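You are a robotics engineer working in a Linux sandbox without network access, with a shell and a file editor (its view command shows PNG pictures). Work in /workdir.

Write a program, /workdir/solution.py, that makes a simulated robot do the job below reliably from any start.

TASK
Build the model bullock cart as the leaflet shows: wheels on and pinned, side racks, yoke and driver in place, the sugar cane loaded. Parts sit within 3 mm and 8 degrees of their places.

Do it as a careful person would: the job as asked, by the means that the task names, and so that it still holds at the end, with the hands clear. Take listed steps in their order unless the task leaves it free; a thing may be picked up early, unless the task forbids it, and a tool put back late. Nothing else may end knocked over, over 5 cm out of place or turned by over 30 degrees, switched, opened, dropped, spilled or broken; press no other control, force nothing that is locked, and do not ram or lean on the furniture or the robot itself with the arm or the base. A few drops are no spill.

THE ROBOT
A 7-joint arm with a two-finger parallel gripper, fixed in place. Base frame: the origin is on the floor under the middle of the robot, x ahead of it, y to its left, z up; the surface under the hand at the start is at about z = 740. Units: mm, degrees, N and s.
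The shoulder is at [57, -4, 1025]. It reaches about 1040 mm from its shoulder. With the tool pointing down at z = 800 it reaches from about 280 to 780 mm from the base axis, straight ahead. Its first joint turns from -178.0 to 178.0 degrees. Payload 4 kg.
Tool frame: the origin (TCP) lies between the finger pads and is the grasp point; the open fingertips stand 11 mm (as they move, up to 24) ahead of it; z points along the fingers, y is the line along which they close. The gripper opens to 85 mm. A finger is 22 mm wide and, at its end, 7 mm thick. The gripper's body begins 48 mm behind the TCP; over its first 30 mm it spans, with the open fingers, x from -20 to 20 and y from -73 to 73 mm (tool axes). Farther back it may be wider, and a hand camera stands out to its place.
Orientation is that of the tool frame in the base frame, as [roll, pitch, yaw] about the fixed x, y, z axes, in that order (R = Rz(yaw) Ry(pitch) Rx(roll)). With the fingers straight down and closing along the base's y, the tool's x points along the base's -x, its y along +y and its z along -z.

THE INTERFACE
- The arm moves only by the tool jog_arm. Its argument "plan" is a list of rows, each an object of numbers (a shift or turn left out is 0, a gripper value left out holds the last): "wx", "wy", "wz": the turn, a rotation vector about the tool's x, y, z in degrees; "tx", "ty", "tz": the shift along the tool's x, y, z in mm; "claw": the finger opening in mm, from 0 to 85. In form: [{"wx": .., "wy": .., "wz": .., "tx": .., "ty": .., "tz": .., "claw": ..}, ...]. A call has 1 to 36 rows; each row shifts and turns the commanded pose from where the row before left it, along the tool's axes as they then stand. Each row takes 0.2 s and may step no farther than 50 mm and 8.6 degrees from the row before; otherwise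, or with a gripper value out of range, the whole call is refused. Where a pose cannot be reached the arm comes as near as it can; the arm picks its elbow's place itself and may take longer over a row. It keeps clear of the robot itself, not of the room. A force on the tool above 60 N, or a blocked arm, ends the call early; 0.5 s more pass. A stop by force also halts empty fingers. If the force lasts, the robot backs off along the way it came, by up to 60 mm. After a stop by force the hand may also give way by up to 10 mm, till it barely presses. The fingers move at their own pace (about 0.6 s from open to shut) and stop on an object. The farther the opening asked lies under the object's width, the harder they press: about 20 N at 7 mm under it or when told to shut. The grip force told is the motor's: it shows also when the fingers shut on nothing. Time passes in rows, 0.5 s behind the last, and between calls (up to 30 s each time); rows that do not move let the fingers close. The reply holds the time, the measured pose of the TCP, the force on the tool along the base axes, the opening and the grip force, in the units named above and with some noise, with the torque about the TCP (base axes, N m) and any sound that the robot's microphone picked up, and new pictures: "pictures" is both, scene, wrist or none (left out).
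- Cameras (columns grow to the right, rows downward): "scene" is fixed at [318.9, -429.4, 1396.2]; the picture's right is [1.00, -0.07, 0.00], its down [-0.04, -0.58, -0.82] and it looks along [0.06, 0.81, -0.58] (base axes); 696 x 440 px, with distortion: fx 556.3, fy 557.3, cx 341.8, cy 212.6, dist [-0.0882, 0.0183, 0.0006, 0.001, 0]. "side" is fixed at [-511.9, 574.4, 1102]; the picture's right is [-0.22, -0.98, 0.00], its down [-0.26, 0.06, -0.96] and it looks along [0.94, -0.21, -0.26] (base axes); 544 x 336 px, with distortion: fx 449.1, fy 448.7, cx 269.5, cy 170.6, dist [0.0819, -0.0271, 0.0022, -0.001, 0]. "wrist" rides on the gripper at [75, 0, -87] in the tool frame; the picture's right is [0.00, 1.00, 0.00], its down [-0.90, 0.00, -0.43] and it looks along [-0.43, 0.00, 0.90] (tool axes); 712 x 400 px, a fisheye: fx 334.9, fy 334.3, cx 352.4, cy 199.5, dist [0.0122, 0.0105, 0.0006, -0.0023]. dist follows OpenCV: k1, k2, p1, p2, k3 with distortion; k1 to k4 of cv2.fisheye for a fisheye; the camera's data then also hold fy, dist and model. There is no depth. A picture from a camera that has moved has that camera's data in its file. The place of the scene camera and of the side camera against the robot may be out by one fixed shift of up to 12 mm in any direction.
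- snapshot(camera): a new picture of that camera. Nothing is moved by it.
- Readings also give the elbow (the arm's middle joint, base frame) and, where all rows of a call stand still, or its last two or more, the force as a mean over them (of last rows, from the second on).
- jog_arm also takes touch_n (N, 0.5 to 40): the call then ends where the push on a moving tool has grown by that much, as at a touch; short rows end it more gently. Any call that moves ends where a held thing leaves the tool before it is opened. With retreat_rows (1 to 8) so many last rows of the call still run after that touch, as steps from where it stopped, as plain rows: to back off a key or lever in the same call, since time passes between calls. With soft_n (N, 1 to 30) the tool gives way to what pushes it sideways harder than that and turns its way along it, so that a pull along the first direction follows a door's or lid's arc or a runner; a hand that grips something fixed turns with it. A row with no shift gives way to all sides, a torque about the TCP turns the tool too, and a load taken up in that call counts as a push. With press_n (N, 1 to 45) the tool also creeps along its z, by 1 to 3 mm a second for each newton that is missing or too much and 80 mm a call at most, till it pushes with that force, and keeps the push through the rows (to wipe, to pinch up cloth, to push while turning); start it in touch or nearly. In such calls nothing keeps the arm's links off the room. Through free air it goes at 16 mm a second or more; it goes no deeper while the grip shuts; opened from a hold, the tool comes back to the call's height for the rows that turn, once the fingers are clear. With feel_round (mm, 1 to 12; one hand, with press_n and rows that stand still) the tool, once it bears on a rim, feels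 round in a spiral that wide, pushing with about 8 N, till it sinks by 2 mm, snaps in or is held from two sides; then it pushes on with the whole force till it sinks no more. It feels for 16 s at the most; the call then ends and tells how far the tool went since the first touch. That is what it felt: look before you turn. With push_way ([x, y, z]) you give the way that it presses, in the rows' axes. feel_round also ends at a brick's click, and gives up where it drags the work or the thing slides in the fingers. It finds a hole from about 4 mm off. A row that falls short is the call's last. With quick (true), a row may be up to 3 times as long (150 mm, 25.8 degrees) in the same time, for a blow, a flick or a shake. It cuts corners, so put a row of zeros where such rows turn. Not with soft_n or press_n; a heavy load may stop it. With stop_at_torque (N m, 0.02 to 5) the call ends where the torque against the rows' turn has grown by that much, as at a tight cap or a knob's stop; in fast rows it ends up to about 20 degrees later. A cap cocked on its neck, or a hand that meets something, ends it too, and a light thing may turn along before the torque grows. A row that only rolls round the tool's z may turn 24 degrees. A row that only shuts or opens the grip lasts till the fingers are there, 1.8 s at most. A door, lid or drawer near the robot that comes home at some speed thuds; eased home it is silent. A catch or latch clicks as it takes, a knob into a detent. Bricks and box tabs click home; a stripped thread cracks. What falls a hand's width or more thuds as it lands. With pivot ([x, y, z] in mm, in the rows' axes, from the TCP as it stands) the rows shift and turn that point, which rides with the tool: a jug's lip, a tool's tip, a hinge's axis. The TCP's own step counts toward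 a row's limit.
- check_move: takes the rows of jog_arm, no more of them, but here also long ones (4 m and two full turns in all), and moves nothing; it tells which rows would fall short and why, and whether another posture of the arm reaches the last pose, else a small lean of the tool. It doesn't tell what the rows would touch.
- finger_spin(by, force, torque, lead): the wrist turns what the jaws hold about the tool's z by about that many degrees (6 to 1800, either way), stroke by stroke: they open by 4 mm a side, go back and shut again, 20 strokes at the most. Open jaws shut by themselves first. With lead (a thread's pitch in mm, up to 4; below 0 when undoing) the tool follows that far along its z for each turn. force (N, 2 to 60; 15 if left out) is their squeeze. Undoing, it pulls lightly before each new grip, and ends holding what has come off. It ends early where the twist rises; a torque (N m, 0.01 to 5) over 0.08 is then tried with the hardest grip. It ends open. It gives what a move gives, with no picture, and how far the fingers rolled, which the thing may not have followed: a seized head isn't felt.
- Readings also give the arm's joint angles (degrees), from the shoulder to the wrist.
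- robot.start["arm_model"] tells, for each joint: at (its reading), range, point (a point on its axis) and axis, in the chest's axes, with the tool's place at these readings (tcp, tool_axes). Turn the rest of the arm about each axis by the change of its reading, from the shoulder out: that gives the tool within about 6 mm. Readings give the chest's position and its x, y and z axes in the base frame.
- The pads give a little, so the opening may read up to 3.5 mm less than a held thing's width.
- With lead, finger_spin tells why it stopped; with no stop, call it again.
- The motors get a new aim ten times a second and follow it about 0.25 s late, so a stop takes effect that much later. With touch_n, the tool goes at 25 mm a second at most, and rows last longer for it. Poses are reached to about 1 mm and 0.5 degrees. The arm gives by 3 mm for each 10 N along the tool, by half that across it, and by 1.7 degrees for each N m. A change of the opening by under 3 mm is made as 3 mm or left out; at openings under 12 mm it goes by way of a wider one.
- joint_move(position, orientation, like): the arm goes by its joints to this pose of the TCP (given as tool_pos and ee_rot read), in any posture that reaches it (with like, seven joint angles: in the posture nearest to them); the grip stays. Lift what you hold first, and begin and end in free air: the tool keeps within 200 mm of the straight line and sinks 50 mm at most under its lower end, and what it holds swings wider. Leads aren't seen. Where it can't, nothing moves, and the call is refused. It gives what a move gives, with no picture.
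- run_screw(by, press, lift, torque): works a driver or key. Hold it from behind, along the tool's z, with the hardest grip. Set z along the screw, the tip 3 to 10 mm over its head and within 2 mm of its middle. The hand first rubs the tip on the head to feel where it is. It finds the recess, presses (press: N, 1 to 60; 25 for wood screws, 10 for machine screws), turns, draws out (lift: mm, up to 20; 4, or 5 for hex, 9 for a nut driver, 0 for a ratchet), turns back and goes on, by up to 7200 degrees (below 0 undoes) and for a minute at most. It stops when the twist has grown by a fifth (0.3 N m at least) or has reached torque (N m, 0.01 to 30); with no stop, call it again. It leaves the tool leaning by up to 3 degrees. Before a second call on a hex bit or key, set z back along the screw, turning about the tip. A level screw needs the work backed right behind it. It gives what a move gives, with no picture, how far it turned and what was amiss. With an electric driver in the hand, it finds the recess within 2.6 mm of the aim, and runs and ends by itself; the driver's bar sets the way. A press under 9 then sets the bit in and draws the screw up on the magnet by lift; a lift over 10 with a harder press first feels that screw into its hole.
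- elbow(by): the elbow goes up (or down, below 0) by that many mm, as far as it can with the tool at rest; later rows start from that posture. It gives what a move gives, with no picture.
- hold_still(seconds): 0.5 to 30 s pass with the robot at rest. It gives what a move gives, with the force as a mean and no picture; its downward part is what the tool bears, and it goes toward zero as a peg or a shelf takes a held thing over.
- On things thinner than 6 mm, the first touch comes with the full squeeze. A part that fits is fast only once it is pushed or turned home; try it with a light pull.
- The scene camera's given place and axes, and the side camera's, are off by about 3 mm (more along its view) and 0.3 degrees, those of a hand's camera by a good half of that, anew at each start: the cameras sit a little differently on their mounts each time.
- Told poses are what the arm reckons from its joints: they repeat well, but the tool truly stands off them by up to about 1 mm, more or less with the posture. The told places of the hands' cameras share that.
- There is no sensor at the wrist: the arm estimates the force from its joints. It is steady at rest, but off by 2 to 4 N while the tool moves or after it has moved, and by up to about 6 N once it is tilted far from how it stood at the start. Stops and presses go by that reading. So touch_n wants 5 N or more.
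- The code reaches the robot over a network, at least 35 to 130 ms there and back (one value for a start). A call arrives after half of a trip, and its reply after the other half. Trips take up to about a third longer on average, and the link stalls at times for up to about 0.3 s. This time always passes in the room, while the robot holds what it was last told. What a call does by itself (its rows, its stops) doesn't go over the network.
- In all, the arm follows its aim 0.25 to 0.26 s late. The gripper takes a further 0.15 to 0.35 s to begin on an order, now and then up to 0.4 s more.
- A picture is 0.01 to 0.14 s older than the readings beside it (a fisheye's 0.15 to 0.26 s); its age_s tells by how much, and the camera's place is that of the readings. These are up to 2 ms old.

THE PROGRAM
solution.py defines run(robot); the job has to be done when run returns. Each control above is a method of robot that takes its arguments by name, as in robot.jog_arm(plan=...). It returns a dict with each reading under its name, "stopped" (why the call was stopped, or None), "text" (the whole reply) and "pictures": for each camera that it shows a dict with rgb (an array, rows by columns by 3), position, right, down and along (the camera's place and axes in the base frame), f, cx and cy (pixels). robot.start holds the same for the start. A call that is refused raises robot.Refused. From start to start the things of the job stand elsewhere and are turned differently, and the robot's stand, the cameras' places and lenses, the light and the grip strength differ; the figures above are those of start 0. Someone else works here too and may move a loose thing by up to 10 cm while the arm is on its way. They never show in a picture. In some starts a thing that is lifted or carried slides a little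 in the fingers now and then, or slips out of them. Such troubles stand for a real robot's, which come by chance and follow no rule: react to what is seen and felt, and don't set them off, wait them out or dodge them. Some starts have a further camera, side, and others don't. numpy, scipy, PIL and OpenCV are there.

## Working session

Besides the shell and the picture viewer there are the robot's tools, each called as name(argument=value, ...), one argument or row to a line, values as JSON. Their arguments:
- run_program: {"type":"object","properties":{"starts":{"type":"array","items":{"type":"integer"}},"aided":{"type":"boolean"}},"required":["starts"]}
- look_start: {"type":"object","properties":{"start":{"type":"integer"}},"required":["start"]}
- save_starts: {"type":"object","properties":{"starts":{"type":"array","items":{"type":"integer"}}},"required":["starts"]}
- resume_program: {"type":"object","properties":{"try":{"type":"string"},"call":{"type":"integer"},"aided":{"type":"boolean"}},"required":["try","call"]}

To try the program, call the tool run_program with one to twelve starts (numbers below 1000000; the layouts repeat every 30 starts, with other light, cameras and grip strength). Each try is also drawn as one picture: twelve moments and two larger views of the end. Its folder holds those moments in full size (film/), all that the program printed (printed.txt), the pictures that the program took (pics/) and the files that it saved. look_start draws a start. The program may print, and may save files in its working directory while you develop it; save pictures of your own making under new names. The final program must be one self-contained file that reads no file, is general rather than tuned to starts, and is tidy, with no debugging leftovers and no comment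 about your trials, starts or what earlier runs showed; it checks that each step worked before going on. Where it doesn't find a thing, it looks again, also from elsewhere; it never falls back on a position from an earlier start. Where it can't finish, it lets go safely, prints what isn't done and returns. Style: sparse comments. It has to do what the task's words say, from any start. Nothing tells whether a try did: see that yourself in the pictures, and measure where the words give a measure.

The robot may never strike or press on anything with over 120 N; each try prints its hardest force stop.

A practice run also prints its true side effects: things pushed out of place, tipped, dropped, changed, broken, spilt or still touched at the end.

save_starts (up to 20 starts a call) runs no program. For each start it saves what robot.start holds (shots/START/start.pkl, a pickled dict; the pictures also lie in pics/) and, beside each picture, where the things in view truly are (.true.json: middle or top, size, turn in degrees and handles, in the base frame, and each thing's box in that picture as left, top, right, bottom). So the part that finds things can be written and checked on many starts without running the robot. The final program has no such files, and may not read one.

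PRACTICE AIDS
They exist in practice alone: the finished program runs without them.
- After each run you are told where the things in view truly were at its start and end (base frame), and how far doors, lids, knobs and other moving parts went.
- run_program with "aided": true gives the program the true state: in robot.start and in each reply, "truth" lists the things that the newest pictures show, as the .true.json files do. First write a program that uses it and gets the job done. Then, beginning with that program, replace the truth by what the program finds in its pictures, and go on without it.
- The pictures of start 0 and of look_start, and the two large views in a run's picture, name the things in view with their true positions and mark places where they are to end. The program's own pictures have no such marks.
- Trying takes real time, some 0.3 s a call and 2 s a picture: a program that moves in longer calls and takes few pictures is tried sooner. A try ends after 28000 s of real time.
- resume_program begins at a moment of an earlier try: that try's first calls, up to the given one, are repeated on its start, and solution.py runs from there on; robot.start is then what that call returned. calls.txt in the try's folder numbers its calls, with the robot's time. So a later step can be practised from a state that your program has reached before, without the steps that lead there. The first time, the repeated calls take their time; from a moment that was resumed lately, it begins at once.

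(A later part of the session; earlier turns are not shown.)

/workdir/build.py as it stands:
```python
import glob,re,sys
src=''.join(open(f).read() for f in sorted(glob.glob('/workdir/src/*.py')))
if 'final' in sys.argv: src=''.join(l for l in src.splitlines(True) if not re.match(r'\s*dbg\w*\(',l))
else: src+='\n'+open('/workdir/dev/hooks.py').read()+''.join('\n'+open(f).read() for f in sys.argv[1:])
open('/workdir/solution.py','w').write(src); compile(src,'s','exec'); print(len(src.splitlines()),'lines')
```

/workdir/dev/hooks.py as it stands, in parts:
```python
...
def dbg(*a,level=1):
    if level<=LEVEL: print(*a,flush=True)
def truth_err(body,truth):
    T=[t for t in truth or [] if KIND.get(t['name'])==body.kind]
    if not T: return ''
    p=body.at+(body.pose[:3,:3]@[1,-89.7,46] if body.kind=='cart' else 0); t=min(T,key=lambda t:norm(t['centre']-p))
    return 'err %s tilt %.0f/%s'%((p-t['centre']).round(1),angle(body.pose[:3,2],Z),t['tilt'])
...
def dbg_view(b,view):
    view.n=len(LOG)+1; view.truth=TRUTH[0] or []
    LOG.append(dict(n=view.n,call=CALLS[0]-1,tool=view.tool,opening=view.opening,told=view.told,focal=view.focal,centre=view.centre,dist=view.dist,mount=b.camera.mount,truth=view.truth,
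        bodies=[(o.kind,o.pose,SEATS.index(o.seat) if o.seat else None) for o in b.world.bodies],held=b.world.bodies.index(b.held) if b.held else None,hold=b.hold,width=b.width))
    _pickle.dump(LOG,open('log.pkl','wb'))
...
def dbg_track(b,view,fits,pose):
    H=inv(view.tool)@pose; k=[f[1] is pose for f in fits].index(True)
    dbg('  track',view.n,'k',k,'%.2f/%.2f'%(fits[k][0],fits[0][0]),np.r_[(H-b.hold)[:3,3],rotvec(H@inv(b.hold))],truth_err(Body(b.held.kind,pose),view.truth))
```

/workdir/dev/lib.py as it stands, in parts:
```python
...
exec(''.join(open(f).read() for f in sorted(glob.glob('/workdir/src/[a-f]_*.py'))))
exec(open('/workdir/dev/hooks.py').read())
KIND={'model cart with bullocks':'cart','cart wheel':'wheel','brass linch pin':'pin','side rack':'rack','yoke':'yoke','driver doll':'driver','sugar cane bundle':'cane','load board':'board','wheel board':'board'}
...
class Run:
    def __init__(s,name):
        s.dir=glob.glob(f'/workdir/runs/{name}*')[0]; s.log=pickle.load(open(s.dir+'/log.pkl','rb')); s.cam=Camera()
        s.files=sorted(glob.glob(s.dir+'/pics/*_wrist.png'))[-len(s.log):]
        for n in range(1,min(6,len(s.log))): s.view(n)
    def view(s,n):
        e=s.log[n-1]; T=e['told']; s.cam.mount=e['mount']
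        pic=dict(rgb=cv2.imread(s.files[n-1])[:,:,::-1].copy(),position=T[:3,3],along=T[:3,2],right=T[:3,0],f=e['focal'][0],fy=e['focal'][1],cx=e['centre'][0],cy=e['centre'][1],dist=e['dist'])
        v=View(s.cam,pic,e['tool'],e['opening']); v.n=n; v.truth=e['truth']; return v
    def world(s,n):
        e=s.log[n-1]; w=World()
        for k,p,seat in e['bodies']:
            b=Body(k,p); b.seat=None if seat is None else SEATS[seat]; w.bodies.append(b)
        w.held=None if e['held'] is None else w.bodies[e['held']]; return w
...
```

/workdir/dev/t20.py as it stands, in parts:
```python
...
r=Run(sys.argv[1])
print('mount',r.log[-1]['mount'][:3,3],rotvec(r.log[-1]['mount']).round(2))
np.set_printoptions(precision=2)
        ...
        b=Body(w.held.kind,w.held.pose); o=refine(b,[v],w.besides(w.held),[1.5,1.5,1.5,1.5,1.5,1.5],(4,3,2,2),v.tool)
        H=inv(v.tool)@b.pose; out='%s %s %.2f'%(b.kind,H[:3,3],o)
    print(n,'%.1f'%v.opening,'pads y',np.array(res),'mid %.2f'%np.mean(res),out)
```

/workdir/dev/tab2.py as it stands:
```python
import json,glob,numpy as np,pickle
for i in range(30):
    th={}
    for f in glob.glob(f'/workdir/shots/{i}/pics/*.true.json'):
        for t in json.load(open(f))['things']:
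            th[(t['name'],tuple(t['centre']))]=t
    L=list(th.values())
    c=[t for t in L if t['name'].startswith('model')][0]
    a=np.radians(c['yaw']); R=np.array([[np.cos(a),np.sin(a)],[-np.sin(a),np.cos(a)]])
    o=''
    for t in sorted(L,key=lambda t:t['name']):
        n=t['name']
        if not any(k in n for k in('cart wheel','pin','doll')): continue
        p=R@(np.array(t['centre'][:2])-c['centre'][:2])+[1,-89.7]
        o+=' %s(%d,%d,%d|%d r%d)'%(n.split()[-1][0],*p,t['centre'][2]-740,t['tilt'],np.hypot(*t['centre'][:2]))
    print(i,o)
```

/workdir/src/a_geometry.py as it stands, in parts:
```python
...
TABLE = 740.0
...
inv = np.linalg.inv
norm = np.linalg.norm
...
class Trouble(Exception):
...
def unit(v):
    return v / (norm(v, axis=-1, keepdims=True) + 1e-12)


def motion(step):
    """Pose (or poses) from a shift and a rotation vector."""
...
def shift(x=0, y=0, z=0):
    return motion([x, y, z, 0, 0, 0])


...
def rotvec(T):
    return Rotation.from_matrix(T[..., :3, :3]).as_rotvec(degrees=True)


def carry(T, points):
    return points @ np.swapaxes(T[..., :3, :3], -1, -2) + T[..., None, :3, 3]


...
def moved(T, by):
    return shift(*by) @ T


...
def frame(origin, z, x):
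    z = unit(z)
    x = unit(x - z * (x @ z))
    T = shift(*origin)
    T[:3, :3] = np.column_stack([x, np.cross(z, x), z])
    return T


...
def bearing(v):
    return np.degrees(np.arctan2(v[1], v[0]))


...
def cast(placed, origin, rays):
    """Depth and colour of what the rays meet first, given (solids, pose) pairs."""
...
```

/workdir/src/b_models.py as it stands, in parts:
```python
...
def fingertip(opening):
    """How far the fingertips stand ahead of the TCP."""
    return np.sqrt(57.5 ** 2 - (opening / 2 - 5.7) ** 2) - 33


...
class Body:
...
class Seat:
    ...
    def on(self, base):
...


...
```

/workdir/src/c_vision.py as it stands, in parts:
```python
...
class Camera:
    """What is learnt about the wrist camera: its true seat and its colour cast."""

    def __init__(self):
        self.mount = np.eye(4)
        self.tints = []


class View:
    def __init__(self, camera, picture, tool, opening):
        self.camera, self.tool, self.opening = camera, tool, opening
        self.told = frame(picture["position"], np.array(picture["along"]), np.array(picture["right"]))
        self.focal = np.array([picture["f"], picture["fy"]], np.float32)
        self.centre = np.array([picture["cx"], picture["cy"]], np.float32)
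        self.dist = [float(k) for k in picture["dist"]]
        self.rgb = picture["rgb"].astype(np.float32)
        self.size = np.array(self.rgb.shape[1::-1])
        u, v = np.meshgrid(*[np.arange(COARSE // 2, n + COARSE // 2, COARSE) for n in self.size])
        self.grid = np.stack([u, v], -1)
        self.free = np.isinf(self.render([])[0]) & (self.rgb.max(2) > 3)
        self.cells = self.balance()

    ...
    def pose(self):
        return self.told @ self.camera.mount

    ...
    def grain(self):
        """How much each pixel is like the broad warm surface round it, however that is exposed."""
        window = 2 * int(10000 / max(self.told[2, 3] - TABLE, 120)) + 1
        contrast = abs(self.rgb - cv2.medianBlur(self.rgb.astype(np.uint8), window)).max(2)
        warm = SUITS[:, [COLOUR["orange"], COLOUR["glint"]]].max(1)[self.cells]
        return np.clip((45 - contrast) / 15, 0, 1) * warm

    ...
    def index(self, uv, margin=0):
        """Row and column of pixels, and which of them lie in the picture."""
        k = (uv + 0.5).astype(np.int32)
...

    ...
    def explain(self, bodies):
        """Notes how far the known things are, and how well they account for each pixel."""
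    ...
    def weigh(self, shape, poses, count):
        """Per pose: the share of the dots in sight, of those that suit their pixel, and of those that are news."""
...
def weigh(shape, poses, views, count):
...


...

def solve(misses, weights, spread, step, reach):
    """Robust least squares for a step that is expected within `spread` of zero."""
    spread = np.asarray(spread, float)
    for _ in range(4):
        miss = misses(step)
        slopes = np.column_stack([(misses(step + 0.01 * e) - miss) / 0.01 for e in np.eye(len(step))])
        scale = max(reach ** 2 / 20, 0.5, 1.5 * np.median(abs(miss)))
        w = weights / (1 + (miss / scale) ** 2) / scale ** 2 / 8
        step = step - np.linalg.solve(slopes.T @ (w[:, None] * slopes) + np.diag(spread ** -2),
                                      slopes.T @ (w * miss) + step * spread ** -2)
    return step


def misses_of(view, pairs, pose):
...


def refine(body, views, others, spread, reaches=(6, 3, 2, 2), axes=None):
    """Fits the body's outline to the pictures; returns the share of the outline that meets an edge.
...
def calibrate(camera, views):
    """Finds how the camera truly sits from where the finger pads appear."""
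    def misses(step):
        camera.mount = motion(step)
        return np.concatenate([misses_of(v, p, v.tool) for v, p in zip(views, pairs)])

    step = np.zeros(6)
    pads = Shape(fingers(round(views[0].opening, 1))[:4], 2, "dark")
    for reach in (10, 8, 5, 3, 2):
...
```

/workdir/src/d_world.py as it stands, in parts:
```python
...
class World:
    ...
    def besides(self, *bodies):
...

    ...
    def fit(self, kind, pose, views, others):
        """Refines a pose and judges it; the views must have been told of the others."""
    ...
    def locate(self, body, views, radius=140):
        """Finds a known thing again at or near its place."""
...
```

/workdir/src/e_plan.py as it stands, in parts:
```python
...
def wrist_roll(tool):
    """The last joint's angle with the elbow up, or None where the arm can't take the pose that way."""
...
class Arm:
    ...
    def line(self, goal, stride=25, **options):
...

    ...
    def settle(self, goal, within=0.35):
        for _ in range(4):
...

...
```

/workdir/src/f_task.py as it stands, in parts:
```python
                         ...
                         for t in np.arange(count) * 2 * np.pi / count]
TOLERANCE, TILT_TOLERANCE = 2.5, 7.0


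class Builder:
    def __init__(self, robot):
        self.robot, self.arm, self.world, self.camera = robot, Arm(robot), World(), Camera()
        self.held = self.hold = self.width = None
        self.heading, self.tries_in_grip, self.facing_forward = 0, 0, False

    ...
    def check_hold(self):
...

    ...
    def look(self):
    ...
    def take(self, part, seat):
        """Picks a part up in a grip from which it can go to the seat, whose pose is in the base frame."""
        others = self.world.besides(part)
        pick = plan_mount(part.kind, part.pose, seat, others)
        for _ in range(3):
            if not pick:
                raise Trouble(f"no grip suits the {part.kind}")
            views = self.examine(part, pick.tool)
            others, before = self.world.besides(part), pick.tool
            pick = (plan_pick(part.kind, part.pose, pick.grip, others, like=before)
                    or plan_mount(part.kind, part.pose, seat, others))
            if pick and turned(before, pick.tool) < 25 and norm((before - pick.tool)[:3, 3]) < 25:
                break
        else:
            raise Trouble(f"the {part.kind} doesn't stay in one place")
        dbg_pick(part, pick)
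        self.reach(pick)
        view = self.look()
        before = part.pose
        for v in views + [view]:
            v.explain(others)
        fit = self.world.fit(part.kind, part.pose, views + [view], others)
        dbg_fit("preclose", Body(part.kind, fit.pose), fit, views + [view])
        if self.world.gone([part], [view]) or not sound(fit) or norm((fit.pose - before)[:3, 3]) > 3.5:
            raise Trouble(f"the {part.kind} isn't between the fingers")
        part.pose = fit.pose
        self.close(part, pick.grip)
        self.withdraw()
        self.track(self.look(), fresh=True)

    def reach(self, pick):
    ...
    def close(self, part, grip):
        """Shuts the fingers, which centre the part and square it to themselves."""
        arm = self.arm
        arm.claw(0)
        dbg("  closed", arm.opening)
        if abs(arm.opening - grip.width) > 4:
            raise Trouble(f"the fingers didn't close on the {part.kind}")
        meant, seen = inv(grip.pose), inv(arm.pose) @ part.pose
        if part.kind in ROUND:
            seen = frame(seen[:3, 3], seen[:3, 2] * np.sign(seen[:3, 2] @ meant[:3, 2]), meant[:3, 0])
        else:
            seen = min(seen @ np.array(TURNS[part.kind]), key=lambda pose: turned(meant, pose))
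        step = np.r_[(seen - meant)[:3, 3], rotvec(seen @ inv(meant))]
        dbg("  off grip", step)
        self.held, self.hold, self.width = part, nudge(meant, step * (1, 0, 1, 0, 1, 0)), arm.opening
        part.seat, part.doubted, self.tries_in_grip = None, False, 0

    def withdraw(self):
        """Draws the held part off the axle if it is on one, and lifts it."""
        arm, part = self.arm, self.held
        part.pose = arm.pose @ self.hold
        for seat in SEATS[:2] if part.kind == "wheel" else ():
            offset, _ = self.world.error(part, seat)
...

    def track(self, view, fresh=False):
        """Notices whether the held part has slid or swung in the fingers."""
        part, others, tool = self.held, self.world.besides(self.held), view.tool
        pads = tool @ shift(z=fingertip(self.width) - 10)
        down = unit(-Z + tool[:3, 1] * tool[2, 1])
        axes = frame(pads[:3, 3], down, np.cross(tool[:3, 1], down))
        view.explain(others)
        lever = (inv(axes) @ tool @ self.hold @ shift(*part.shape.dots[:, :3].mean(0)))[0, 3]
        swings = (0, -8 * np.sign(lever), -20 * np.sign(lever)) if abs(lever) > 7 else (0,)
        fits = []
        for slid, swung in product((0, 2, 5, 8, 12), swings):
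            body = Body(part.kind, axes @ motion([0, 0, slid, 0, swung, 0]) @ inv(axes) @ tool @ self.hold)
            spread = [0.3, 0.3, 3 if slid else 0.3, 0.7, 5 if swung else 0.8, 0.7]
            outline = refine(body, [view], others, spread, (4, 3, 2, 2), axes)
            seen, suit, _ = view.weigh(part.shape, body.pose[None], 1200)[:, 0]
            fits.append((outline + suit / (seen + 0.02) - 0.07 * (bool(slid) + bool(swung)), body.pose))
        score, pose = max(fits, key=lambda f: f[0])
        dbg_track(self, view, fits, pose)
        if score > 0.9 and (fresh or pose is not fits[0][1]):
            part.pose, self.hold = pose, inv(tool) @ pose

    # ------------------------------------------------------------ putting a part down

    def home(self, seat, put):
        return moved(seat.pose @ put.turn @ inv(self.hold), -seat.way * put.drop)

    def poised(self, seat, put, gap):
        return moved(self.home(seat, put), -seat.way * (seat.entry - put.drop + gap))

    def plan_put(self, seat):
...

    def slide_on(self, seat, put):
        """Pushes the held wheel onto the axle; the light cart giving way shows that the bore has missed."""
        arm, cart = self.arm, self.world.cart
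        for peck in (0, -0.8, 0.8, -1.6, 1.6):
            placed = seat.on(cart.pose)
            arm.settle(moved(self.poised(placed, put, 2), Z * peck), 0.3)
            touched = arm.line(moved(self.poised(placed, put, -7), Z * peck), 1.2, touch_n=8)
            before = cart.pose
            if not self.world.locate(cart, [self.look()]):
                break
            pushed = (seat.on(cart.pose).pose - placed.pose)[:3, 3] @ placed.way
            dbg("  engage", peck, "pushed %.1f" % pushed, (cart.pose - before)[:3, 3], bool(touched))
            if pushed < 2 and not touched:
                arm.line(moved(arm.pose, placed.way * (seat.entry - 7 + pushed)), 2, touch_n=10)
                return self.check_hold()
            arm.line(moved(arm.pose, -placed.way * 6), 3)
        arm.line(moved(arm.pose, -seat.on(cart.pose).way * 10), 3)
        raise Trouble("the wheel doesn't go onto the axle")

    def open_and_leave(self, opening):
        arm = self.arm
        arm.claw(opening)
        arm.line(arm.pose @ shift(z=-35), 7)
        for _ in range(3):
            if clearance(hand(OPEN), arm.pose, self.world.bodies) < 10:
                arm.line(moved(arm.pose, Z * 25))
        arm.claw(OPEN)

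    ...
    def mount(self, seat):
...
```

```bash
cd /workdir; cat > dev/t21.py <<'E'
exec(open('/workdir/dev/lib.py').read())
r=Run(sys.argv[1])
np.set_printoptions(precision=2)
H0=None
for e in r.log:
    H=inv(e['tool'])@e['told']; H0=H if H0 is None else H0
    if e['n']%3==0 or e['n']<6: print(e['n'],H[:3,3],rotvec(H@inv(H0)),'roll %.0f'%(wrist_roll(e['tool']) or 0),e['tool'][:3,3].round(), 'yaw %.0f'%bearing(e['tool'][:3,0]))
E
python dev/t21.py 009_start27; python dev/t21.py 009_start3 | head -12
```

```text
1 [ 75.95  -0.78 -87.11] [-0. -0. -0.] roll 100 [ 581.   64. 1080.] yaw 97
2 [ 75.79  -0.13 -86.94] [ 0.09 -0.04 -0.04] roll 100 [ 528.  239. 1080.] yaw 117
3 [ 76.06   0.29 -86.77] [ 0.15 -0.02  0.03] roll 100 [ 418.  383. 1080.] yaw 137
4 [ 75.72   0.73 -86.7 ] [0.15 0.05 0.08] roll 101 [ 265.  483. 1080.] yaw 157
5 [ 75.78   0.84 -86.83] [0.23 0.   0.06] roll 100 [  88.  525. 1080.] yaw 176
6 [ 75.74  -1.03 -87.33] [-0.02  0.06  0.03] roll -24 [261. 556. 916.] yaw 46
9 [ 75.11  -0.82 -87.28] [-0.06  0.14  0.05] roll -20 [304. 515. 865.] yaw 45
12 [ 74.98  -1.32 -87.28] [-0.09  0.11 -0.01] roll -5 [422. 446. 844.] yaw 46
15 [ 75.28  -1.01 -87.21] [-0.    0.11 -0.01] roll -7 [437. 439. 843.] yaw 43
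18 [ 75.39  -0.96 -87.08] [0.   0.11 0.01] roll -24 [275. 542. 917.] yaw 45
21 [ 75.18  -1.09 -86.96] [-0.01  0.11  0.03] roll -28 [232. 585. 865.] yaw 45
24 [ 75.06  -1.3  -87.25] [-0.07  0.09 -0.03] roll 12 [558. 306. 843.] yaw 43
27 [ 74.31   0.48 -87.3 ] [0.1  0.21 0.02] roll -93 [456. 142. 862.] yaw -73
30 [ 73.96   0.28 -87.1 ] [0.16 0.22 0.03] roll -93 [399. 125. 810.] yaw -73
33 [ 75.9    0.12 -87.24] [ 0.06 -0.03  0.05] roll 103 [509. 273. 908.] yaw 133
36 [ 75.66   0.64 -87.5 ] [0.18 0.03 0.02] roll 83 [140. 496. 868.] yaw 164
39 [ 73.9   -0.22 -87.43] [0.09 0.31 0.04] roll -95 [447. 426. 909.] yaw -47
42 [ 74.09  -0.   -87.07] [0.1  0.22 0.03] roll -96 [446. 430. 912.] yaw -47
45 [ 75.34  -1.04 -87.05] [-0.03  0.07 -0.04] roll 26 [630. 197. 799.] yaw 45
48 [ 75.37  -1.2  -87.19] [-0.05  0.09  0.04] roll 0 [479. 393. 873.] yaw 43
51 [ 75.37  -1.01 -87.17] [-0.07  0.13  0.  ] roll 25 [630. 199. 884.] yaw 45
54 [ 75.42  -0.91 -87.33] [-0.05  0.1   0.03] roll 30 [672. 154. 836.] yaw 45
57 [ 75.17  -1.12 -87.35] [-0.04  0.15  0.08] roll -0 [476. 394. 944.] yaw 43
60 [ 74.11  -0.58 -87.28] [ 0.06  0.25 -0.02] roll -53 [571.  68. 872.] yaw -45
63 [ 76.22   0.43 -87.14] [ 0.07 -0.    0.07] roll 92 [352. 239. 921.] yaw 132
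66 [ 76.21   0.07 -87.2 ] [ 0.1   0.01 -0.  ] roll 93 [354. 237. 922.] yaw 132
69 [ 74.74  -0.77 -87.3 ] [-0.02  0.16  0.05] roll -2 [475. 174. 785.] yaw 20
72 [ 75.75  -0.26 -87.5 ] [0.07 0.04 0.  ] roll 92 [443. 325. 868.] yaw 133
75 [ 74.29   0.61 -86.96] [0.15 0.22 0.02] roll -107 [442. 290. 883.] yaw -92
78 [ 75.98  -0.32 -87.52] [0.06 0.02 0.08] roll 40 [441. 356. 882.] yaw 93
81 [ 74.18   0.62 -87.14] [0.14 0.26 0.03] roll -107 [442. 290. 883.] yaw -92
84 [ 75.89  -0.78 -87.45] [-0.03  0.05 -0.01] roll 40 [441. 356. 883.] yaw 93
87 [ 75.02   0.88 -87.42] [0.21 0.2  0.01] roll -140 [691.  51. 794.] yaw -135
90 [ 75.36  -1.11 -87.39] [-0.03  0.09  0.  ] roll 2 [545. 417. 889.] yaw 43
93 [ 76.2   -0.11 -87.13] [ 0.14 -0.07  0.03] roll 90 [453. 333. 928.] yaw 131
1 [ 75.39  -1.01 -87.36] [ 0. -0. -0.] roll 100 [ 581.   66. 1080.] yaw 97
2 [ 76.33  -0.64 -86.97] [-0.06 -0.07  0.  ] roll 100 [ 527.  240. 1080.] yaw 117
3 [ 76.23  -0.46 -86.9 ] [-0.07  0.01  0.01] roll 100 [ 416.  386. 1082.] yaw 137
4 [ 76.21   0.37 -86.9 ] [ 0.04 -0.05  0.02] roll 100 [ 264.  485. 1080.] yaw 157
5 [ 76.09   0.61 -86.75] [-0.01 -0.08 -0.05] roll 100 [  85.  523. 1081.] yaw 177
6 [ 74.85  -1.19 -87.24] [-0.08  0.04  0.03] roll -8 [302. 400. 907.] yaw 52
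9 [ 75.02  -1.31 -87.11] [-0.04 -0.01 -0.01] roll -1 [348. 362. 861.] yaw 52
12 [ 75.05  -0.99 -87.49] [-0.01 -0.04 -0.05] roll 16 [515. 444. 848.] yaw 60
15 [ 74.88  -1.07 -87.33] [-0.07 -0.    0.04] roll 15 [533. 439. 846.] yaw 57
18 [ 76.31  -0.29 -87.02] [-0.03 -0.08 -0.03] roll 98 [ 464.  388. 1080.] yaw 134
21 [ 75.26  -1.26 -87.17] [-0.07 -0.01 -0.02] roll 12 [532. 444. 848.] yaw 55
24 [ 74.98  -1.27 -87.26] [-0.04  0.01 -0.05] roll 12 [555. 433. 849.] yaw 53
```

```bash
cd /workdir; python - <<'E'
import re
p='src/c_vision.py'; s=open(p).read()
s=s.replace('''    """What is learnt about the wrist camera: its true seat and its colour cast."""

    def __init__(self):
        self.mount = np.eye(4)
        self.tints = []
''','''    """What is learnt about the wrist camera: its seat on the tool and its colour cast."""

    def __init__(self):
        self.mount, self.tints = None, []
''')
s=s.replace('''        self.told = frame(picture["position"], np.array(picture["along"]), np.array(picture["right"]))
''','''        if camera.mount is None:
            camera.mount = inv(tool) @ frame(picture["position"], np.array(picture["along"]), np.array(picture["right"]))
''')
s=s.replace("return self.told @ self.camera.mount","return self.tool @ self.camera.mount")
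s=s.replace("max(self.told[2, 3] - TABLE, 120)","max(self.pose[2, 3] - TABLE, 120)")
s=s.replace('''        camera.mount = motion(step)
        return np.concatenate([misses_of(v, p, v.tool) for v, p in zip(views, pairs)])

    step = np.zeros(6)
''','''        camera.mount = told @ motion(step)
        return np.concatenate([misses_of(v, p, v.tool) for v, p in zip(views, pairs)])

    told, step = camera.mount, np.zeros(6)
''')
s=s.replace('''step, reach)
        camera.mount = motion(step)''','''step, reach)
        camera.mount = told @ motion(step)''')
open(p,'w').write(s)
p='dev/hooks.py'; s=open(p).read()
s=s.replace("told=view.told,","told=view.pose,rigid=True,")
open(p,'w').write(s)
p='dev/lib.py'; s=open(p).read()
s=s.replace("        for n in range(1,min(6,len(s.log))): s.view(n)\n","        V=[s.view(n) for n in range(1,min(6,len(s.log)))]\n        if not s.log[0].get('rigid'): calibrate(s.cam,V)\n")
s=s.replace("e=s.log[n-1]; T=e['told']; s.cam.mount=e['mount']\n","e=s.log[n-1]; T=e['told']\n        if e.get('rigid'): s.cam.mount=s.log[-1]['mount']\n")
open(p,'w').write(s)
p='dev/t20.py'; s=open(p).read()
s=s.replace("print('mount',r.log[-1]['mount'][:3,3],rotvec(r.log[-1]['mount']).round(2))","print('mount',r.cam.mount[:3,3])")
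s=s.replace("out='%s %s %.2f'%(b.kind,H[:3,3],o)","out='%s %s %.2f'%(b.kind,H[:3,3],o); b=Body(w.held.kind,w.held.pose); o=refine(b,[v],w.besides(w.held),[.01,.5,3,.5,.5,.5],(4,3,2,2),v.tool); H=inv(v.tool)@b.pose; out+='   | %s %.2f  hold %s'%(H[:3,3],o,r.log[n-1]['hold'][:3,3])")
open(p,'w').write(s)
E
python dev/t20.py 009_start27 | grep -v "85.1"; python dev/t20.py 009_start3 | grep -v "85.1"
```

```text
mount [ 72.5  -0.2 -86.1]
8 27.8 pads y [ 0.47 -0.7 ] mid -0.12 
9 11.8 pads y [ 1.35 -1.5 ] mid -0.07 wheel [ 0.7  -0.01 47.12] 0.99   | [-0.01 -0.01 48.03] 0.91  hold [-0.53 -0.   47.59]
10 11.8 pads y [ 1.36 -1.5 ] mid -0.07 wheel [-0.98  0.01 49.05] 0.96   | [-0.63 -0.   48.64] 0.98  hold [-0.17 -0.85 47.47]
11 11.8 pads y [ 1.32 -1.51] mid -0.10 wheel [-1.    0.01 49.07] 0.93   | [-0.59 -0.01 48.6 ] 0.95  hold [-0.17 -0.85 47.47]
12 11.8 pads y [ 1.35 -1.51] mid -0.08 wheel [-1.16  0.   49.32] 0.96   | [-1.16 -0.03 49.34] 0.93  hold [-1.13 -0.9  48.72]
13 11.8 pads y [ 1.37 -1.51] mid -0.07 wheel [-1.14 -0.03 49.32] 0.95   | [-1.16 -0.05 49.35] 0.95  hold [-1.13 -0.9  48.72]
14 11.8 pads y [ 1.38 -1.53] mid -0.08 wheel [-1.14 -0.05 49.3 ] 0.94   | [-1.16 -0.07 49.32] 0.95  hold [-1.13 -0.9  48.72]
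15 11.8 pads y [ 1.38 -1.51] mid -0.07 wheel [-1.18 -0.01 49.32] 0.91   | [-1.2  -0.04 49.35] 0.93  hold [-1.13 -0.9  48.72]
20 27.8 pads y [ 0.36 -0.64] mid -0.14 
21 11.8 pads y [ 1.41 -1.58] mid -0.08 wheel [ 1.43  0.19 47.35] 0.97   | [ 1.08  0.19 47.84] 0.96  hold [ 0.33  0.   47.24]
22 11.8 pads y [ 1.41 -1.57] mid -0.08 wheel [-0.27  0.13 49.26] 0.94   | [ 0.81  0.14 48.08] 0.89  hold [ 1.   -0.98 47.33]
23 11.8 pads y [ 1.42 -1.56] mid -0.07 wheel [ 0.67  0.11 48.27] 0.81   | [ 0.87  0.11 48.04] 0.82  hold [ 1.   -0.98 47.33]
24 11.8 pads y [ 1.42 -1.57] mid -0.08 wheel [-0.38  0.04 49.45] 0.93   | [ 0.84  0.06 48.13] 0.89  hold [ 1.   -0.98 47.33]
29 27.8 pads y [ 0.92 -0.97] mid -0.03 
30 11.8 pads y [ 1.89 -2.02] mid -0.06 pin [ 3.91 -0.11 27.19] 0.65   | [ 3.52 -0.08 27.92] 0.65  hold [ 3.54  0.   25.72]
31 11.8 pads y [ 1.87 -2.02] mid -0.07 pin [ 3.95 -0.05 26.81] 0.64   | [ 3.43 -0.   27.79] 0.73  hold [ 3.43 -0.15 25.74]
32 11.8 pads y [ 1.9  -2.06] mid -0.08 pin [ 2.9  -0.1  28.13] 0.67   | [ 3.37 -0.05 27.52] 0.64  hold [ 3.39  0.03 28.03]
37 27.8 pads y [ 0.85 -0.94] mid -0.05 
38 11.8 pads y [ 1.84 -2.  ] mid -0.08 pin [-0.19 -0.09 27.95] 0.96   | [ 0.1  -0.07 27.58] 0.94  hold [ 0.2  -0.   27.57]
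39 11.8 pads y [ 1.83 -1.97] mid -0.07 pin [-0.23 -0.1  28.04] 0.97   | [-0.07 -0.07 27.86] 0.95  hold [ 0.01 -0.04 27.52]
40 11.8 pads y [ 1.84 -1.62] mid 0.11 pin [ 0.73 -0.17 26.91] 0.84   | [-0.27 -0.21 28.16] 0.97  hold [-0.27 -0.62 25.98]
45 23.7 pads y [ 0.62 -0.76] mid -0.07 
46 8.1 pads y [ 1.91 -2.04] mid -0.06 rack [ 0.27 -0.15 26.04] 0.91   | [ 0.09 -0.16 26.04] 0.91  hold [ 0.01 -0.   26.91]
47 8.1 pads y [ 1.88 -2.01] mid -0.06 rack [ 0.12 -0.09 26.26] 0.85   | [-0.15 -0.09 27.15] 0.88  hold [-0.34 -1.1  26.66]
48 8.1 pads y [ 1.88 -2.02] mid -0.07 rack [ 0.1 -0.1 26.7] 0.88   | [-0.13 -0.1  27.15] 0.89  hold [-0.34 -1.1  26.66]
53 24.8 pads y [ 0.59 -0.77] mid -0.09 
54 8.1 pads y [ 1.9  -2.04] mid -0.07 rack [ 0.32  0.09 33.78] 0.94   | [ 0.25  0.03 33.52] 0.93  hold [ 0.12 -0.   34.05]
55 8.1 pads y [ 1.86 -2.  ] mid -0.07 rack [ 0.28 -0.01 34.03] 0.96   | [ 0.09  0.01 34.21] 0.94  hold [-0.06 -0.7  33.92]
56 8.1 pads y [ 1.88 -2.02] mid -0.07 rack [ 0.2  -0.13 34.38] 0.90   | [ 0.11 -0.09 34.4 ] 0.89  hold [-0.06 -0.7  33.92]
61 34.4 pads y [ 0.55 -0.97] mid -0.21 
62 18.1 pads y [ 1.44 -1.59] mid -0.08 yoke [ 1.49 -0.28 19.31] 0.95   | [-0.11 -0.25 21.3 ] 0.76  hold [-0.04  0.   19.9 ]
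63 18.1 pads y [ 1.43 -1.55] mid -0.06 yoke [ 1.55  0.05 19.4 ] 0.90   | [-0.35  0.04 21.98] 0.73  hold [-0.23 -0.91 19.6 ]
64 18.1 pads y [ 1.43 -1.61] mid -0.09 yoke [ 1.51  0.04 19.51] 0.90   | [-0.33  0.03 22.08] 0.74  hold [-0.23 -0.91 19.6 ]
69 39.6 pads y [ 0.7  -0.68] mid 0.01 
70 22.6 pads y [ 1.82 -1.97] mid -0.08 driver [-0.34 -0.25 16.82] 0.81   | [-0.45 -0.25 16.95] 0.81  hold [-0.51  0.   16.05]
71 22.6 pads y [ 1.84 -1.96] mid -0.06 driver [-0.33 -0.13 16.84] 0.80   | [-0.57 -0.14 17.15] 0.81  hold [-0.63 -1.2  16.04]
72 22.6 pads y [ 1.85 -1.95] mid -0.05 driver [-0.34 -0.07 16.86] 0.82   | [-0.58 -0.08 17.17] 0.82  hold [-0.63 -1.2  16.04]
87 49.2 pads y [ 0.08 -0.3 ] mid -0.11 
88 34.0 pads y [ 1.49 -1.62] mid -0.07 cane [-58.45  -0.07  15.9 ] 0.69   | [-58.56  -0.05  16.1 ] 0.68  hold [-58.55   0.    14.47]
89 34.0 pads y [ 1.53 -1.63] mid -0.05 cane [-58.93  -0.12  15.76] 0.75   | [-58.59  -0.14  15.65] 0.78  hold [-58.5    0.38  15.03]
90 34.0 pads y [ 1.53 -1.67] mid -0.07 cane [-57.7   -0.11  15.88] 0.73   | [-58.53  -0.14  16.7 ] 0.67  hold [-58.47  -1.27  17.  ]
mount [ 76.5   0.9 -85.8]
8 28.0 pads y [ 0.53 -0.62] mid -0.04 
9 12.0 pads y [ 1.46 -1.59] mid -0.07 wheel [ 1.56 -0.11 51.25] 0.95   | [ 1.35 -0.11 51.6 ] 0.93  hold [ 0.85 -0.   48.94]
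10 12.0 pads y [ 1.4  -1.59] mid -0.10 wheel [ 1.36 -0.1  51.5 ] 0.85   | [ 1.08 -0.1  51.94] 0.88  hold [-0.01 -0.94 52.42]
11 12.0 pads y [ 1.45 -1.58] mid -0.07 wheel [ 1.43 -0.05 51.35] 0.97   | [ 1.17 -0.07 51.75] 0.96  hold [-0.01 -0.94 52.42]
12 12.0 pads y [ 1.46 -1.6 ] mid -0.07 wheel [ 1.32 -0.18 51.54] 0.97   | [ 1.05 -0.16 51.99] 0.95  hold [-0.01 -0.94 52.42]
13 12.0 pads y [ 1.47 -1.6 ] mid -0.07 wheel [ 1.26 -0.11 51.6 ] 0.97   | [ 0.94 -0.11 52.08] 0.97  hold [-0.01 -0.94 52.42]
14 12.0 pads y [ 1.47 -1.6 ] mid -0.06 wheel [ 1.27 -0.13 51.65] 0.98   | [ 0.98 -0.12 52.07] 0.96  hold [-0.01 -0.94 52.42]
15 12.0 pads y [ 1.47 -1.61] mid -0.07 wheel [ 1.32 -0.11 51.52] 0.97   | [ 0.89 -0.12 52.09] 0.96  hold [-0.01 -0.94 52.42]
16 12.0 pads y [ 1.47 -1.61] mid -0.07 wheel [ 1.26 -0.14 51.68] 0.97   | [ 0.93 -0.13 52.13] 0.97  hold [-0.01 -0.94 52.42]
17 12.0 pads y [ 1.46 -1.6 ] mid -0.07 wheel [ 1.47 -0.22 51.31] 0.94   | [ 1.14 -0.21 51.79] 0.96  hold [-0.01 -0.94 52.42]
18 12.0 pads y [ 1.5  -1.61] mid -0.05 wheel [ 0.82 -0.1  50.4 ] 0.90   | [ 0.7  -0.08 50.54] 0.91  hold [-0.01 -0.94 52.42]
19 12.0 pads y [ 1.47 -1.61] mid -0.07 wheel [ 1.55 -0.16 51.24] 0.90   | [ 1.24 -0.16 51.69] 0.91  hold [-0.01 -0.94 52.42]
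20 12.0 pads y [ 1.48 -1.59] mid -0.06 wheel [ 1.38 -0.2  51.45] 0.91   | [ 1.09 -0.18 51.93] 0.91  hold [-0.01 -0.94 52.42]
21 12.0 pads y [ 1.48 -1.58] mid -0.05 wheel [ 1.42 -0.17 51.37] 0.95   | [ 1.13 -0.16 51.82] 0.96  hold [-0.01 -0.94 52.42]
22 12.0 pads y [ 1.47 -1.6 ] mid -0.06 wheel [ 1.32 -0.14 51.49] 0.96   | [ 1.   -0.14 51.96] 0.97  hold [-0.01 -0.94 52.42]
23 12.0 pads y [ 1.46 -1.6 ] mid -0.07 wheel [ 1.34 -0.18 51.5 ] 0.97   | [ 1.01 -0.17 52.  ] 0.99  hold [-0.01 -0.94 52.42]
24 12.0 pads y [ 1.48 -1.61] mid -0.06 wheel [ 1.29 -0.15 51.59] 0.97   | [ 0.99 -0.13 52.04] 0.98  hold [-0.01 -0.94 52.42]
25 12.0 pads y [ 1.49 -1.59] mid -0.05 wheel [ 1.32 -0.17 51.49] 0.97   | [ 1.03 -0.15 51.91] 0.96  hold [-0.01 -0.94 52.42]
30 84.8 pads y [-0.03  0.11] mid 0.04 
33 28.0 pads y [ 0.48 -0.76] mid -0.14 
34 12.0 pads y [ 1.49 -1.6 ] mid -0.06 wheel [ 0.54  0.09 49.65] 0.96   | [ 0.42  0.06 49.82] 0.95  hold [ 0.27  0.   47.88]
35 12.0 pads y [ 1.48 -1.61] mid -0.06 wheel [ 0.48  0.07 49.73] 0.95   | [ 0.26  0.06 50.06] 0.95  hold [-0.56 -0.72 49.13]
36 12.0 pads y [ 1.48 -1.6 ] mid -0.06 wheel [ 0.45  0.06 49.78] 0.96   | [ 0.23  0.05 50.09] 0.96  hold [-0.56 -0.72 49.13]
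37 12.0 pads y [ 1.48 -1.59] mid -0.06 wheel [ 0.33  0.08 49.94] 0.95   | [-0.06  0.06 50.42] 0.96  hold [-0.56 -0.72 49.13]
50 17.1 pads y [ 0.63 -0.93] mid -0.15 
51 12.0 pads y [ 1.49 -1.61] mid -0.06 wheel [ 0.43 -0.24 50.27] 0.97   | [ 0.27 -0.24 50.53] 0.97  hold [-0.    0.   48.01]
52 12.0 pads y [ 1.49 -1.6 ] mid -0.05 wheel [ 0.29 -0.22 50.44] 0.95   | [ 0.04 -0.23 50.86] 0.95  hold [-0.87 -0.88 49.97]
53 12.0 pads y [ 1.48 -1.59] mid -0.05 wheel [ 0.3  -0.21 50.45] 0.95   | [ 0.04 -0.21 50.86] 0.95  hold [-0.87 -0.88 49.97]
54 12.0 pads y [ 1.49 -1.6 ] mid -0.06 wheel [ 0.17 -0.19 50.73] 0.98   | [-0.14 -0.19 51.2 ] 0.98  hold [-0.87 -0.88 49.97]
55 12.0 pads y [ 1.49 -1.59] mid -0.05 wheel [ 0.19 -0.15 50.66] 0.98   | [-0.2  -0.16 51.21] 0.96  hold [-0.87 -0.88 49.97]
60 84.8 pads y [-0.01  0.04] mid 0.01 
63 28.0 pads y [ 0.75 -0.65] mid 0.05 
64 12.0 pads y [ 1.49 -1.61] mid -0.06 wheel [-0.25 -0.27 50.71] 0.96   | [-0.43 -0.26 51.01] 0.96  hold [-0.78  0.   48.6 ]
65 12.0 pads y [ 1.48 -1.6 ] mid -0.06 wheel [-0.49 -0.32 51.23] 0.84   | [-0.78 -0.31 51.68] 0.86  hold [-1.58 -0.7  49.91]
66 12.0 pads y [ 1.49 -1.62] mid -0.06 wheel [-0.56 -0.27 51.28] 0.94   | [-0.82 -0.27 51.69] 0.94  hold [-1.58 -0.7  49.91]
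67 12.0 pads y [ 1.48 -1.59] mid -0.05 wheel [-0.62 -0.19 51.37] 0.95   | [-0.91 -0.2  51.85] 0.95  hold [-1.58 -0.7  49.91]
```

```bash
cd /workdir; cat > dev/t22.py <<'E'
exec(open('/workdir/dev/lib.py').read())
r=Run(sys.argv[1])
np.set_printoptions(precision=2)
for n in range(4,len(r.log)):
    if r.log[n]['held'] is None or r.log[n-1]['held'] is not None: continue
    V=[r.view(k) for k in (n-2,n-1,n)]; w=r.world(n); part=w.bodies[r.log[n]['held']]; others=w.besides(part)
    for v in V: v.explain(others)
    T=V[-1].tool; out=[]
    for vs in (V[:2],V,V[2:]):
        f=w.fit(part.kind,part.pose,vs,others); f=w.fit(part.kind,f.pose,vs,others); out.append((inv(T)@f.pose)[:3,3])
        if vs is V: e=truth_err(Body(part.kind,f.pose),V[-1].truth)
    v=r.view(n+1); w=r.world(n+1); b=Body(part.kind,w.held.pose); o=refine(b,[v],w.besides(w.held),[1.5]*6,(4,3,2,2),v.tool)
    print(n,part.kind,*out,'| held',(inv(v.tool)@b.pose)[:3,3],e)
E
python dev/t22.py 009_start27; python dev/t22.py 009_start3
```

```text
8 wheel [ 0.26  0.48 47.61] [-0.21  0.64 47.93] [-1.01  0.71 49.17] | held [ 0.7  -0.01 47.12] err [-1.2 -0.  -1.2] tilt 90/1
20 wheel [ 0.69  1.67 47.7 ] [ 0.58  1.55 48.18] [-0.1   1.51 49.01] | held [ 1.43  0.19 47.35] err [-1.  -0.5 -1.5] tilt 90/1
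29 pin [ 4.39 -0.18 26.86] [ 4.41 -0.29 26.48] [ 2.42 -0.33 29.58] | held [ 3.91 -0.11 27.19] err [-0.3  0.  -0.7] tilt 1/0
37 pin [ 0.12 -0.25 29.49] [ 0.44 -0.42 27.66] [-2.06 -0.46 30.71] | held [-0.19 -0.09 27.95] err [-0.6 -0.7 -0.2] tilt 0/0
45 rack [ 0.18  1.25 27.28] [ 0.13  1.26 27.41] [-0.09  1.32 26.87] | held [ 0.27 -0.15 26.04] err [-0.9  0.2 -1.3] tilt 0/0
53 rack [ 0.25  1.06 33.74] [-0.02  1.24 34.7 ] [ 0.4   1.28 34.08] | held [ 0.32  0.09 33.78] err [-0.6 -0.4 -1.8] tilt 0/0
61 yoke [ 1.05  0.69 20.67] [ 1.18  0.61 20.47] [ 1.31  0.56 20.3 ] | held [ 1.49 -0.28 19.31] err [-0.3  0.   0.1] tilt 0/0
69 driver [ 0.14  1.2  16.51] [ 0.17  1.17 16.43] [-0.54  1.17 17.41] | held [-0.34 -0.25 16.82] err [-0.4  0.6 -1. ] tilt 0/0
87 cane [-58.28  -0.38  15.73] [-58.07  -0.23  15.11] [-59.47   0.01  16.81] | held [-58.45  -0.07  15.9 ] err [ 0.9  1.8 -1.3] tilt 1/0
8 wheel [ 1.86  0.77 49.74] [ 1.78  0.79 49.77] [ 1.75  0.76 49.37] | held [ 1.56 -0.11 51.25] err [-0.4  0.5 -1.6] tilt 90/11
33 wheel [ 1.67  0.69 49.65] [ 1.71  0.66 49.52] [-0.1   0.56 52.  ] | held [ 0.54  0.09 49.65] err [ 0.4  0.4 -1. ] tilt 90/10
50 wheel [ 1.32  0.2  47.39] [ 1.65  0.26 47.93] [ 1.23  0.22 49.87] | held [ 0.43 -0.24 50.27] err [ 0.9  1.  -0.1] tilt 90/8
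63 wheel [ 0.84  0.09 49.24] [ 0.44  0.31 50.08] [-0.91  0.3  52.01] | held [-0.25 -0.27 50.71] err [ 0.2  0.8 -1.6] tilt 90/7
```

```bash
cd /workdir; python - <<'E'
p='src/f_task.py'; s=open(p).read()
def rep(a,b):
    global s
    assert s.count(a)==1,(s.count(a),a)
    s=s.replace(a,b)
rep("self.held = self.hold = self.width = None","self.held = self.hold = self.seeming = self.width = None")
rep('''        self.withdraw()
        self.track(self.look(), fresh=True)
''','''        self.withdraw()
        self.track(self.look())
''')
rep('''        part.seat, part.doubted, self.tries_in_grip = None, False, 0
''','''        part.seat, part.doubted, self.tries_in_grip = None, False, 0
        view = self.look()
        seen = Body(part.kind, part.pose)
        outline = refine(seen, [view], self.world.besides(part), [1, 1, 1, 1.5, 1.5, 1.5], (5, 3, 2, 2))
        self.seeming = inv(view.tool) @ seen.pose
        dbg("  seeming", view.n, "%.2f" % outline, np.r_[(self.seeming - self.hold)[:3, 3], rotvec(self.seeming @ inv(self.hold))])
''')
a=s.index("    def track("); b=s.index("    # ------------------------------------------------------------ putting a part down")
s=s[:a]+'''    def track(self, view):
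        """Notices whether the held part has slid or swung, by comparing with how it seemed when it was gripped."""
        part, others, tool = self.held, self.world.besides(self.held), view.tool
        pads = tool @ shift(z=fingertip(self.width) - 10)
        down = unit(-Z + tool[:3, 1] * tool[2, 1])
        axes = frame(pads[:3, 3], down, np.cross(tool[:3, 1], down))
        view.explain(others)
        anchor = inv(axes) @ tool @ self.seeming
        lever = carry(anchor, part.shape.dots[:, :3])[:, 0].mean()
        swings = (0, -8 * np.sign(lever), -20 * np.sign(lever)) if abs(lever) > 7 else (0,)
        fits = []
        for slid, swung in product((0, 2, 5, 8, 12), swings):
            body = Body(part.kind, axes @ motion([0, 0, slid, 0, swung, 0]) @ anchor)
            spread = [0.1, 0.1, 3 if slid else 0.1, 0.2, 5 if swung else 0.2, 0.2]
            outline = refine(body, [view], others, spread, (4, 3, 2, 2), axes)
            seen, suit, _ = view.weigh(part.shape, body.pose[None], 1200)[:, 0]
            fits.append((outline + suit / (seen + 0.02) - 0.07 * (bool(slid) + bool(swung)), body.pose))
        score, pose = max(fits, key=lambda f: f[0])
        change = inv(tool) @ pose @ inv(self.seeming)
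        dbg_track(self, view, fits, pose)
        if score > 0.9 and norm(carry(change @ self.hold - self.hold, part.shape.corners), axis=1).max() > 1.5:
            self.hold, self.seeming = change @ self.hold, change @ self.seeming
            part.pose = tool @ self.hold
            dbg("  SLID")

'''+s[b:]
a=s.index("    def slide_on("); b=s.index("    def open_and_leave(")
s=s[:a]+'''    def axle_height(self, ready):
        """Touches the held wheel down on the table; returns the tool's height that sets the bore level with the axle."""
        arm = self.arm
        arm.line(ready, 4)
        touched = arm.line(moved(ready, -Z * (WHEEL_LIFT + 6)), 1.2, touch_n=6)
        self.check_hold()
        height = arm.pose[2, 3] + WHEEL_LIFT if touched else ready[2, 3]
        dbg("  touch-down %.1f" % (height - ready[2, 3]), bool(touched))
        arm.line(moved(ready, Z * (height - ready[2, 3])), 4)
        return height

    def push_wheel(self, seat, distance):
        """Moves the held wheel along the axle; returns how far the light cart gave way."""
        arm, cart = self.arm, self.world.cart
        before, start = seat.on(cart.pose), arm.pose
        way = unit(before.way * (1, 1, 0))
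        arm.line(moved(start, way * distance), 2 if distance > 10 else 1.2, touch_n=10)
        if not self.world.locate(cart, [self.look()]):
            arm.line(start, 3)
            raise Trouble("the cart isn't where it was")
        gained = (arm.pose - start - seat.on(cart.pose).pose + before.pose)[:3, 3] @ way
        dbg("  push %.1f gained %.1f" % (distance, gained), (seat.on(cart.pose).pose - before.pose)[:3, 3])
        return distance - gained

    def slide_on(self, seat, put):
        arm, cart = self.arm, self.world.cart
        for aside, up in ((0, 0), (1.3, 0), (-1.3, 0), (0, -1), (0, 1)):
            placed = seat.on(cart.pose)
            height = self.axle_height(self.poised(placed, put, 6))
            ready = moved(self.poised(placed, put, 2), cart.pose[:3, 1] * aside)
            arm.settle(moved(ready, Z * (height + up - ready[2, 3])), 0.3)
            lost = self.push_wheel(seat, 7)
            if lost < 1.7:
                left = seat.entry - 5 + lost
                for _ in range(3):
                    left = self.push_wheel(seat, left + 0.5) - 0.5
                    if left < 1.3:
                        break
                return
            arm.line(moved(arm.pose, -placed.way * (13 - lost)), 3)
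            self.track(self.look())
        raise Trouble("the wheel doesn't go onto the axle")

'''+s[b:]
rep("TOLERANCE, TILT_TOLERANCE = 2.5, 7.0\n","TOLERANCE, TILT_TOLERANCE = 2.5, 7.0\nWHEEL_LIFT = 14.0\n")
open(p,'w').write(s)
p='dev/hooks.py'; s=open(p).read()
rep("np.r_[(H-b.hold)[:3,3],rotvec(H@inv(b.hold))],truth_err(Body(b.held.kind,pose),view.truth))","np.r_[(H-b.seeming)[:3,3],rotvec(H@inv(b.seeming))],truth_err(b.held,view.truth))")
rep("hold=b.hold,width","hold=b.hold,seeming=b.seeming,width")
open(p,'w').write(s)
E
python build.py; sed -n '/def spots/,/def gaze_error/p' src/f_task.py | head -5; python dev/tab2.py 2>&1 | head -40
```

```text
1754 lines
    def spots(self, part, board):
        """Free places along the middle of a board, in its frame, from which the part can be mounted."""
        others = self.world.besides(part)
        seats = [s.on(self.world.cart.pose) for s in self.open_seats() if s.kind == part.kind]
        for lay, y, yaw in product(LAYS[part.kind], (0, -70, 70), (0, 90, 180, 270, 45, 135, 225, 315)):
0  p(-338,-169,20|0 r563) p(-128,118,14|0 r732) w(-310,-258,42|34 r479) w(-245,-39,48|1 r621) d(246,-217,30|0 r436)
1  p(-315,-167,20|0 r576) p(-120,-230,14|0 r434) w(-321,-42,48|1 r686) w(-142,-76,42|11 r588) d(124,-32,30|0 r625)
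2  p(-324,-174,20|0 r603) p(-123,-173,14|0 r516) w(-269,-270,42|11 r494) w(-123,-48,42|11 r637) d(114,-121,30|0 r556)
3  p(-363,-60,20|0 r578) p(-289,-183,14|0 r455) w(-328,60,48|1 r698) w(-195,-151,42|11 r503) d(126,-300,30|0 r565)
4  p(-311,-181,20|0 r596) p(-247,-286,6|90 r474) w(-203,38,42|11 r767) w(-194,-72,48|1 r657) d(229,154,11|90 r905)
5  p(-361,-148,20|0 r541) p(71,-278,14|0 r469) w(-362,-23,48|1 r662) w(-152,-234,42|11 r432) d(308,-248,30|0 r654)
6  p(-314,-192,20|0 r620) p(-331,-292,6|90 r554) w(-335,-69,48|1 r735) w(-146,4,42|11 r727) d(289,-238,11|90 r517)
7  p(-353,-159,20|0 r644) p(-170,-80,14|0 r644) w(-480,46,42|56 r887) w(-177,-214,42|34 r517) d(412,-129,30|0 r712)
8  p(-342,-128,20|0 r603) p(-147,-124,14|0 r541) w(-329,-3,48|1 r710) w(-288,-239,42|11 r480) d(440,62,12|90 r871)
9  p(-305,-192,20|0 r539) p(-64,-279,14|0 r353) w(-511,11,42|11 r828) w(-200,-70,48|1 r594) d(432,-74,30|0 r684)
10  p(-319,-176,20|0 r590) p(112,-161,14|0 r459) w(-327,-50,48|1 r694) w(-59,-260,15|102 r382) d(188,-261,30|0 r376)
11  p(-342,-137,20|0 r603) p(-156,-238,14|0 r432) w(-139,-47,42|11 r613) w(-296,-227,42|56 r503) d(287,-246,11|90 r509)
12  p(-329,-189,20|0 r591) p(-164,73,14|0 r800) w(-336,-63,48|1 r708) w(-335,191,42|11 r949) d(128,-161,30|0 r594)
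13  p(-343,-188,20|0 r619) p(-123,-155,14|0 r563) w(-525,-46,42|56 r841) w(-188,-248,42|11 r493) d(193,-241,30|0 r504)
14  p(-323,-175,20|0 r552) p(-505,-33,14|0 r766) w(-323,-49,48|1 r667) w(-135,-98,42|10 r574) d(119,53,30|0 r750)
15  p(-338,-227,20|0 r507) p(-141,-219,14|0 r420) w(-359,-103,48|1 r621) w(-164,-21,12|90 r618) d(419,-83,30|0 r694)
16  p(-361,-152,20|0 r631) p(-123,0,14|0 r699) w(-167,-129,42|11 r579) w(-395,177,42|79 r942) d(417,-107,30|0 r739)
17  p(-314,-150,20|0 r596) p(-98,92,14|0 r792) w(-329,-26,48|1 r717) w(-304,-264,42|79 r488) d(191,-237,30|0 r537)
18  p(-341,-117,20|0 r603) p(-210,125,14|0 r787) w(-490,-84,42|11 r713) w(-228,-2,48|1 r667) d(408,-247,12|90 r607)
19  p(-324,-171,20|0 r627) p(-128,-146,14|0 r549) w(-151,-251,42|11 r463) w(-140,62,42|146 r750) d(124,-114,30|0 r545)
20  p(-318,-211,20|0 r486) p(-334,123,14|0 r796) w(-154,29,42|11 r661) w(-161,-298,42|11 r341) d(140,-94,11|90 r569)
21  p(-328,-219,20|0 r532) p(-211,-312,14|0 r398) w(-119,-244,14|98 r444) w(-147,-37,12|90 r653) d(328,-224,30|0 r612)
22  p(-328,-132,20|0 r576) p(-183,-230,14|0 r426) w(-325,-7,48|1 r686) w(-140,-36,42|56 r604) d(127,-226,30|0 r440)
23  p(-333,-166,20|0 r603) p(-168,73,14|0 r741) w(-394,-259,42|11 r579) w(-138,-66,42|11 r599) d(412,-68,30|0 r676)
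24  p(-314,-174,20|0 r507) p(-118,-17,14|0 r600) w(-511,-121,42|79 r668) w(-128,-94,42|11 r525) d(142,49,30|0 r694)
25  p(-338,-176,20|0 r597) p(-234,64,14|0 r791) w(-344,-51,48|1 r713) w(-244,-45,48|1 r686) d(427,-114,30|0 r771)
26  p(-339,-36,20|0 r714) p(-181,-93,14|0 r637) w(-345,-120,42|34 r633) w(-201,47,48|1 r778) d(285,-15,30|0 r848)
27  p(-324,-154,20|0 r517) p(119,-247,14|0 r418) w(-321,-28,48|1 r630) w(-221,-30,48|1 r598) d(137,-157,30|0 r506)
28  p(-342,-173,20|0 r608) p(-146,-197,14|0 r514) w(-151,0,12|90 r709) w(-259,-35,48|1 r700) d(416,-75,30|0 r772)
29  p(-310,-219,20|0 r478) p(-58,-274,14|0 r347) w(-477,-71,42|34 r695) w(-222,-84,48|1 r564) d(399,-22,30|0 r750)
```

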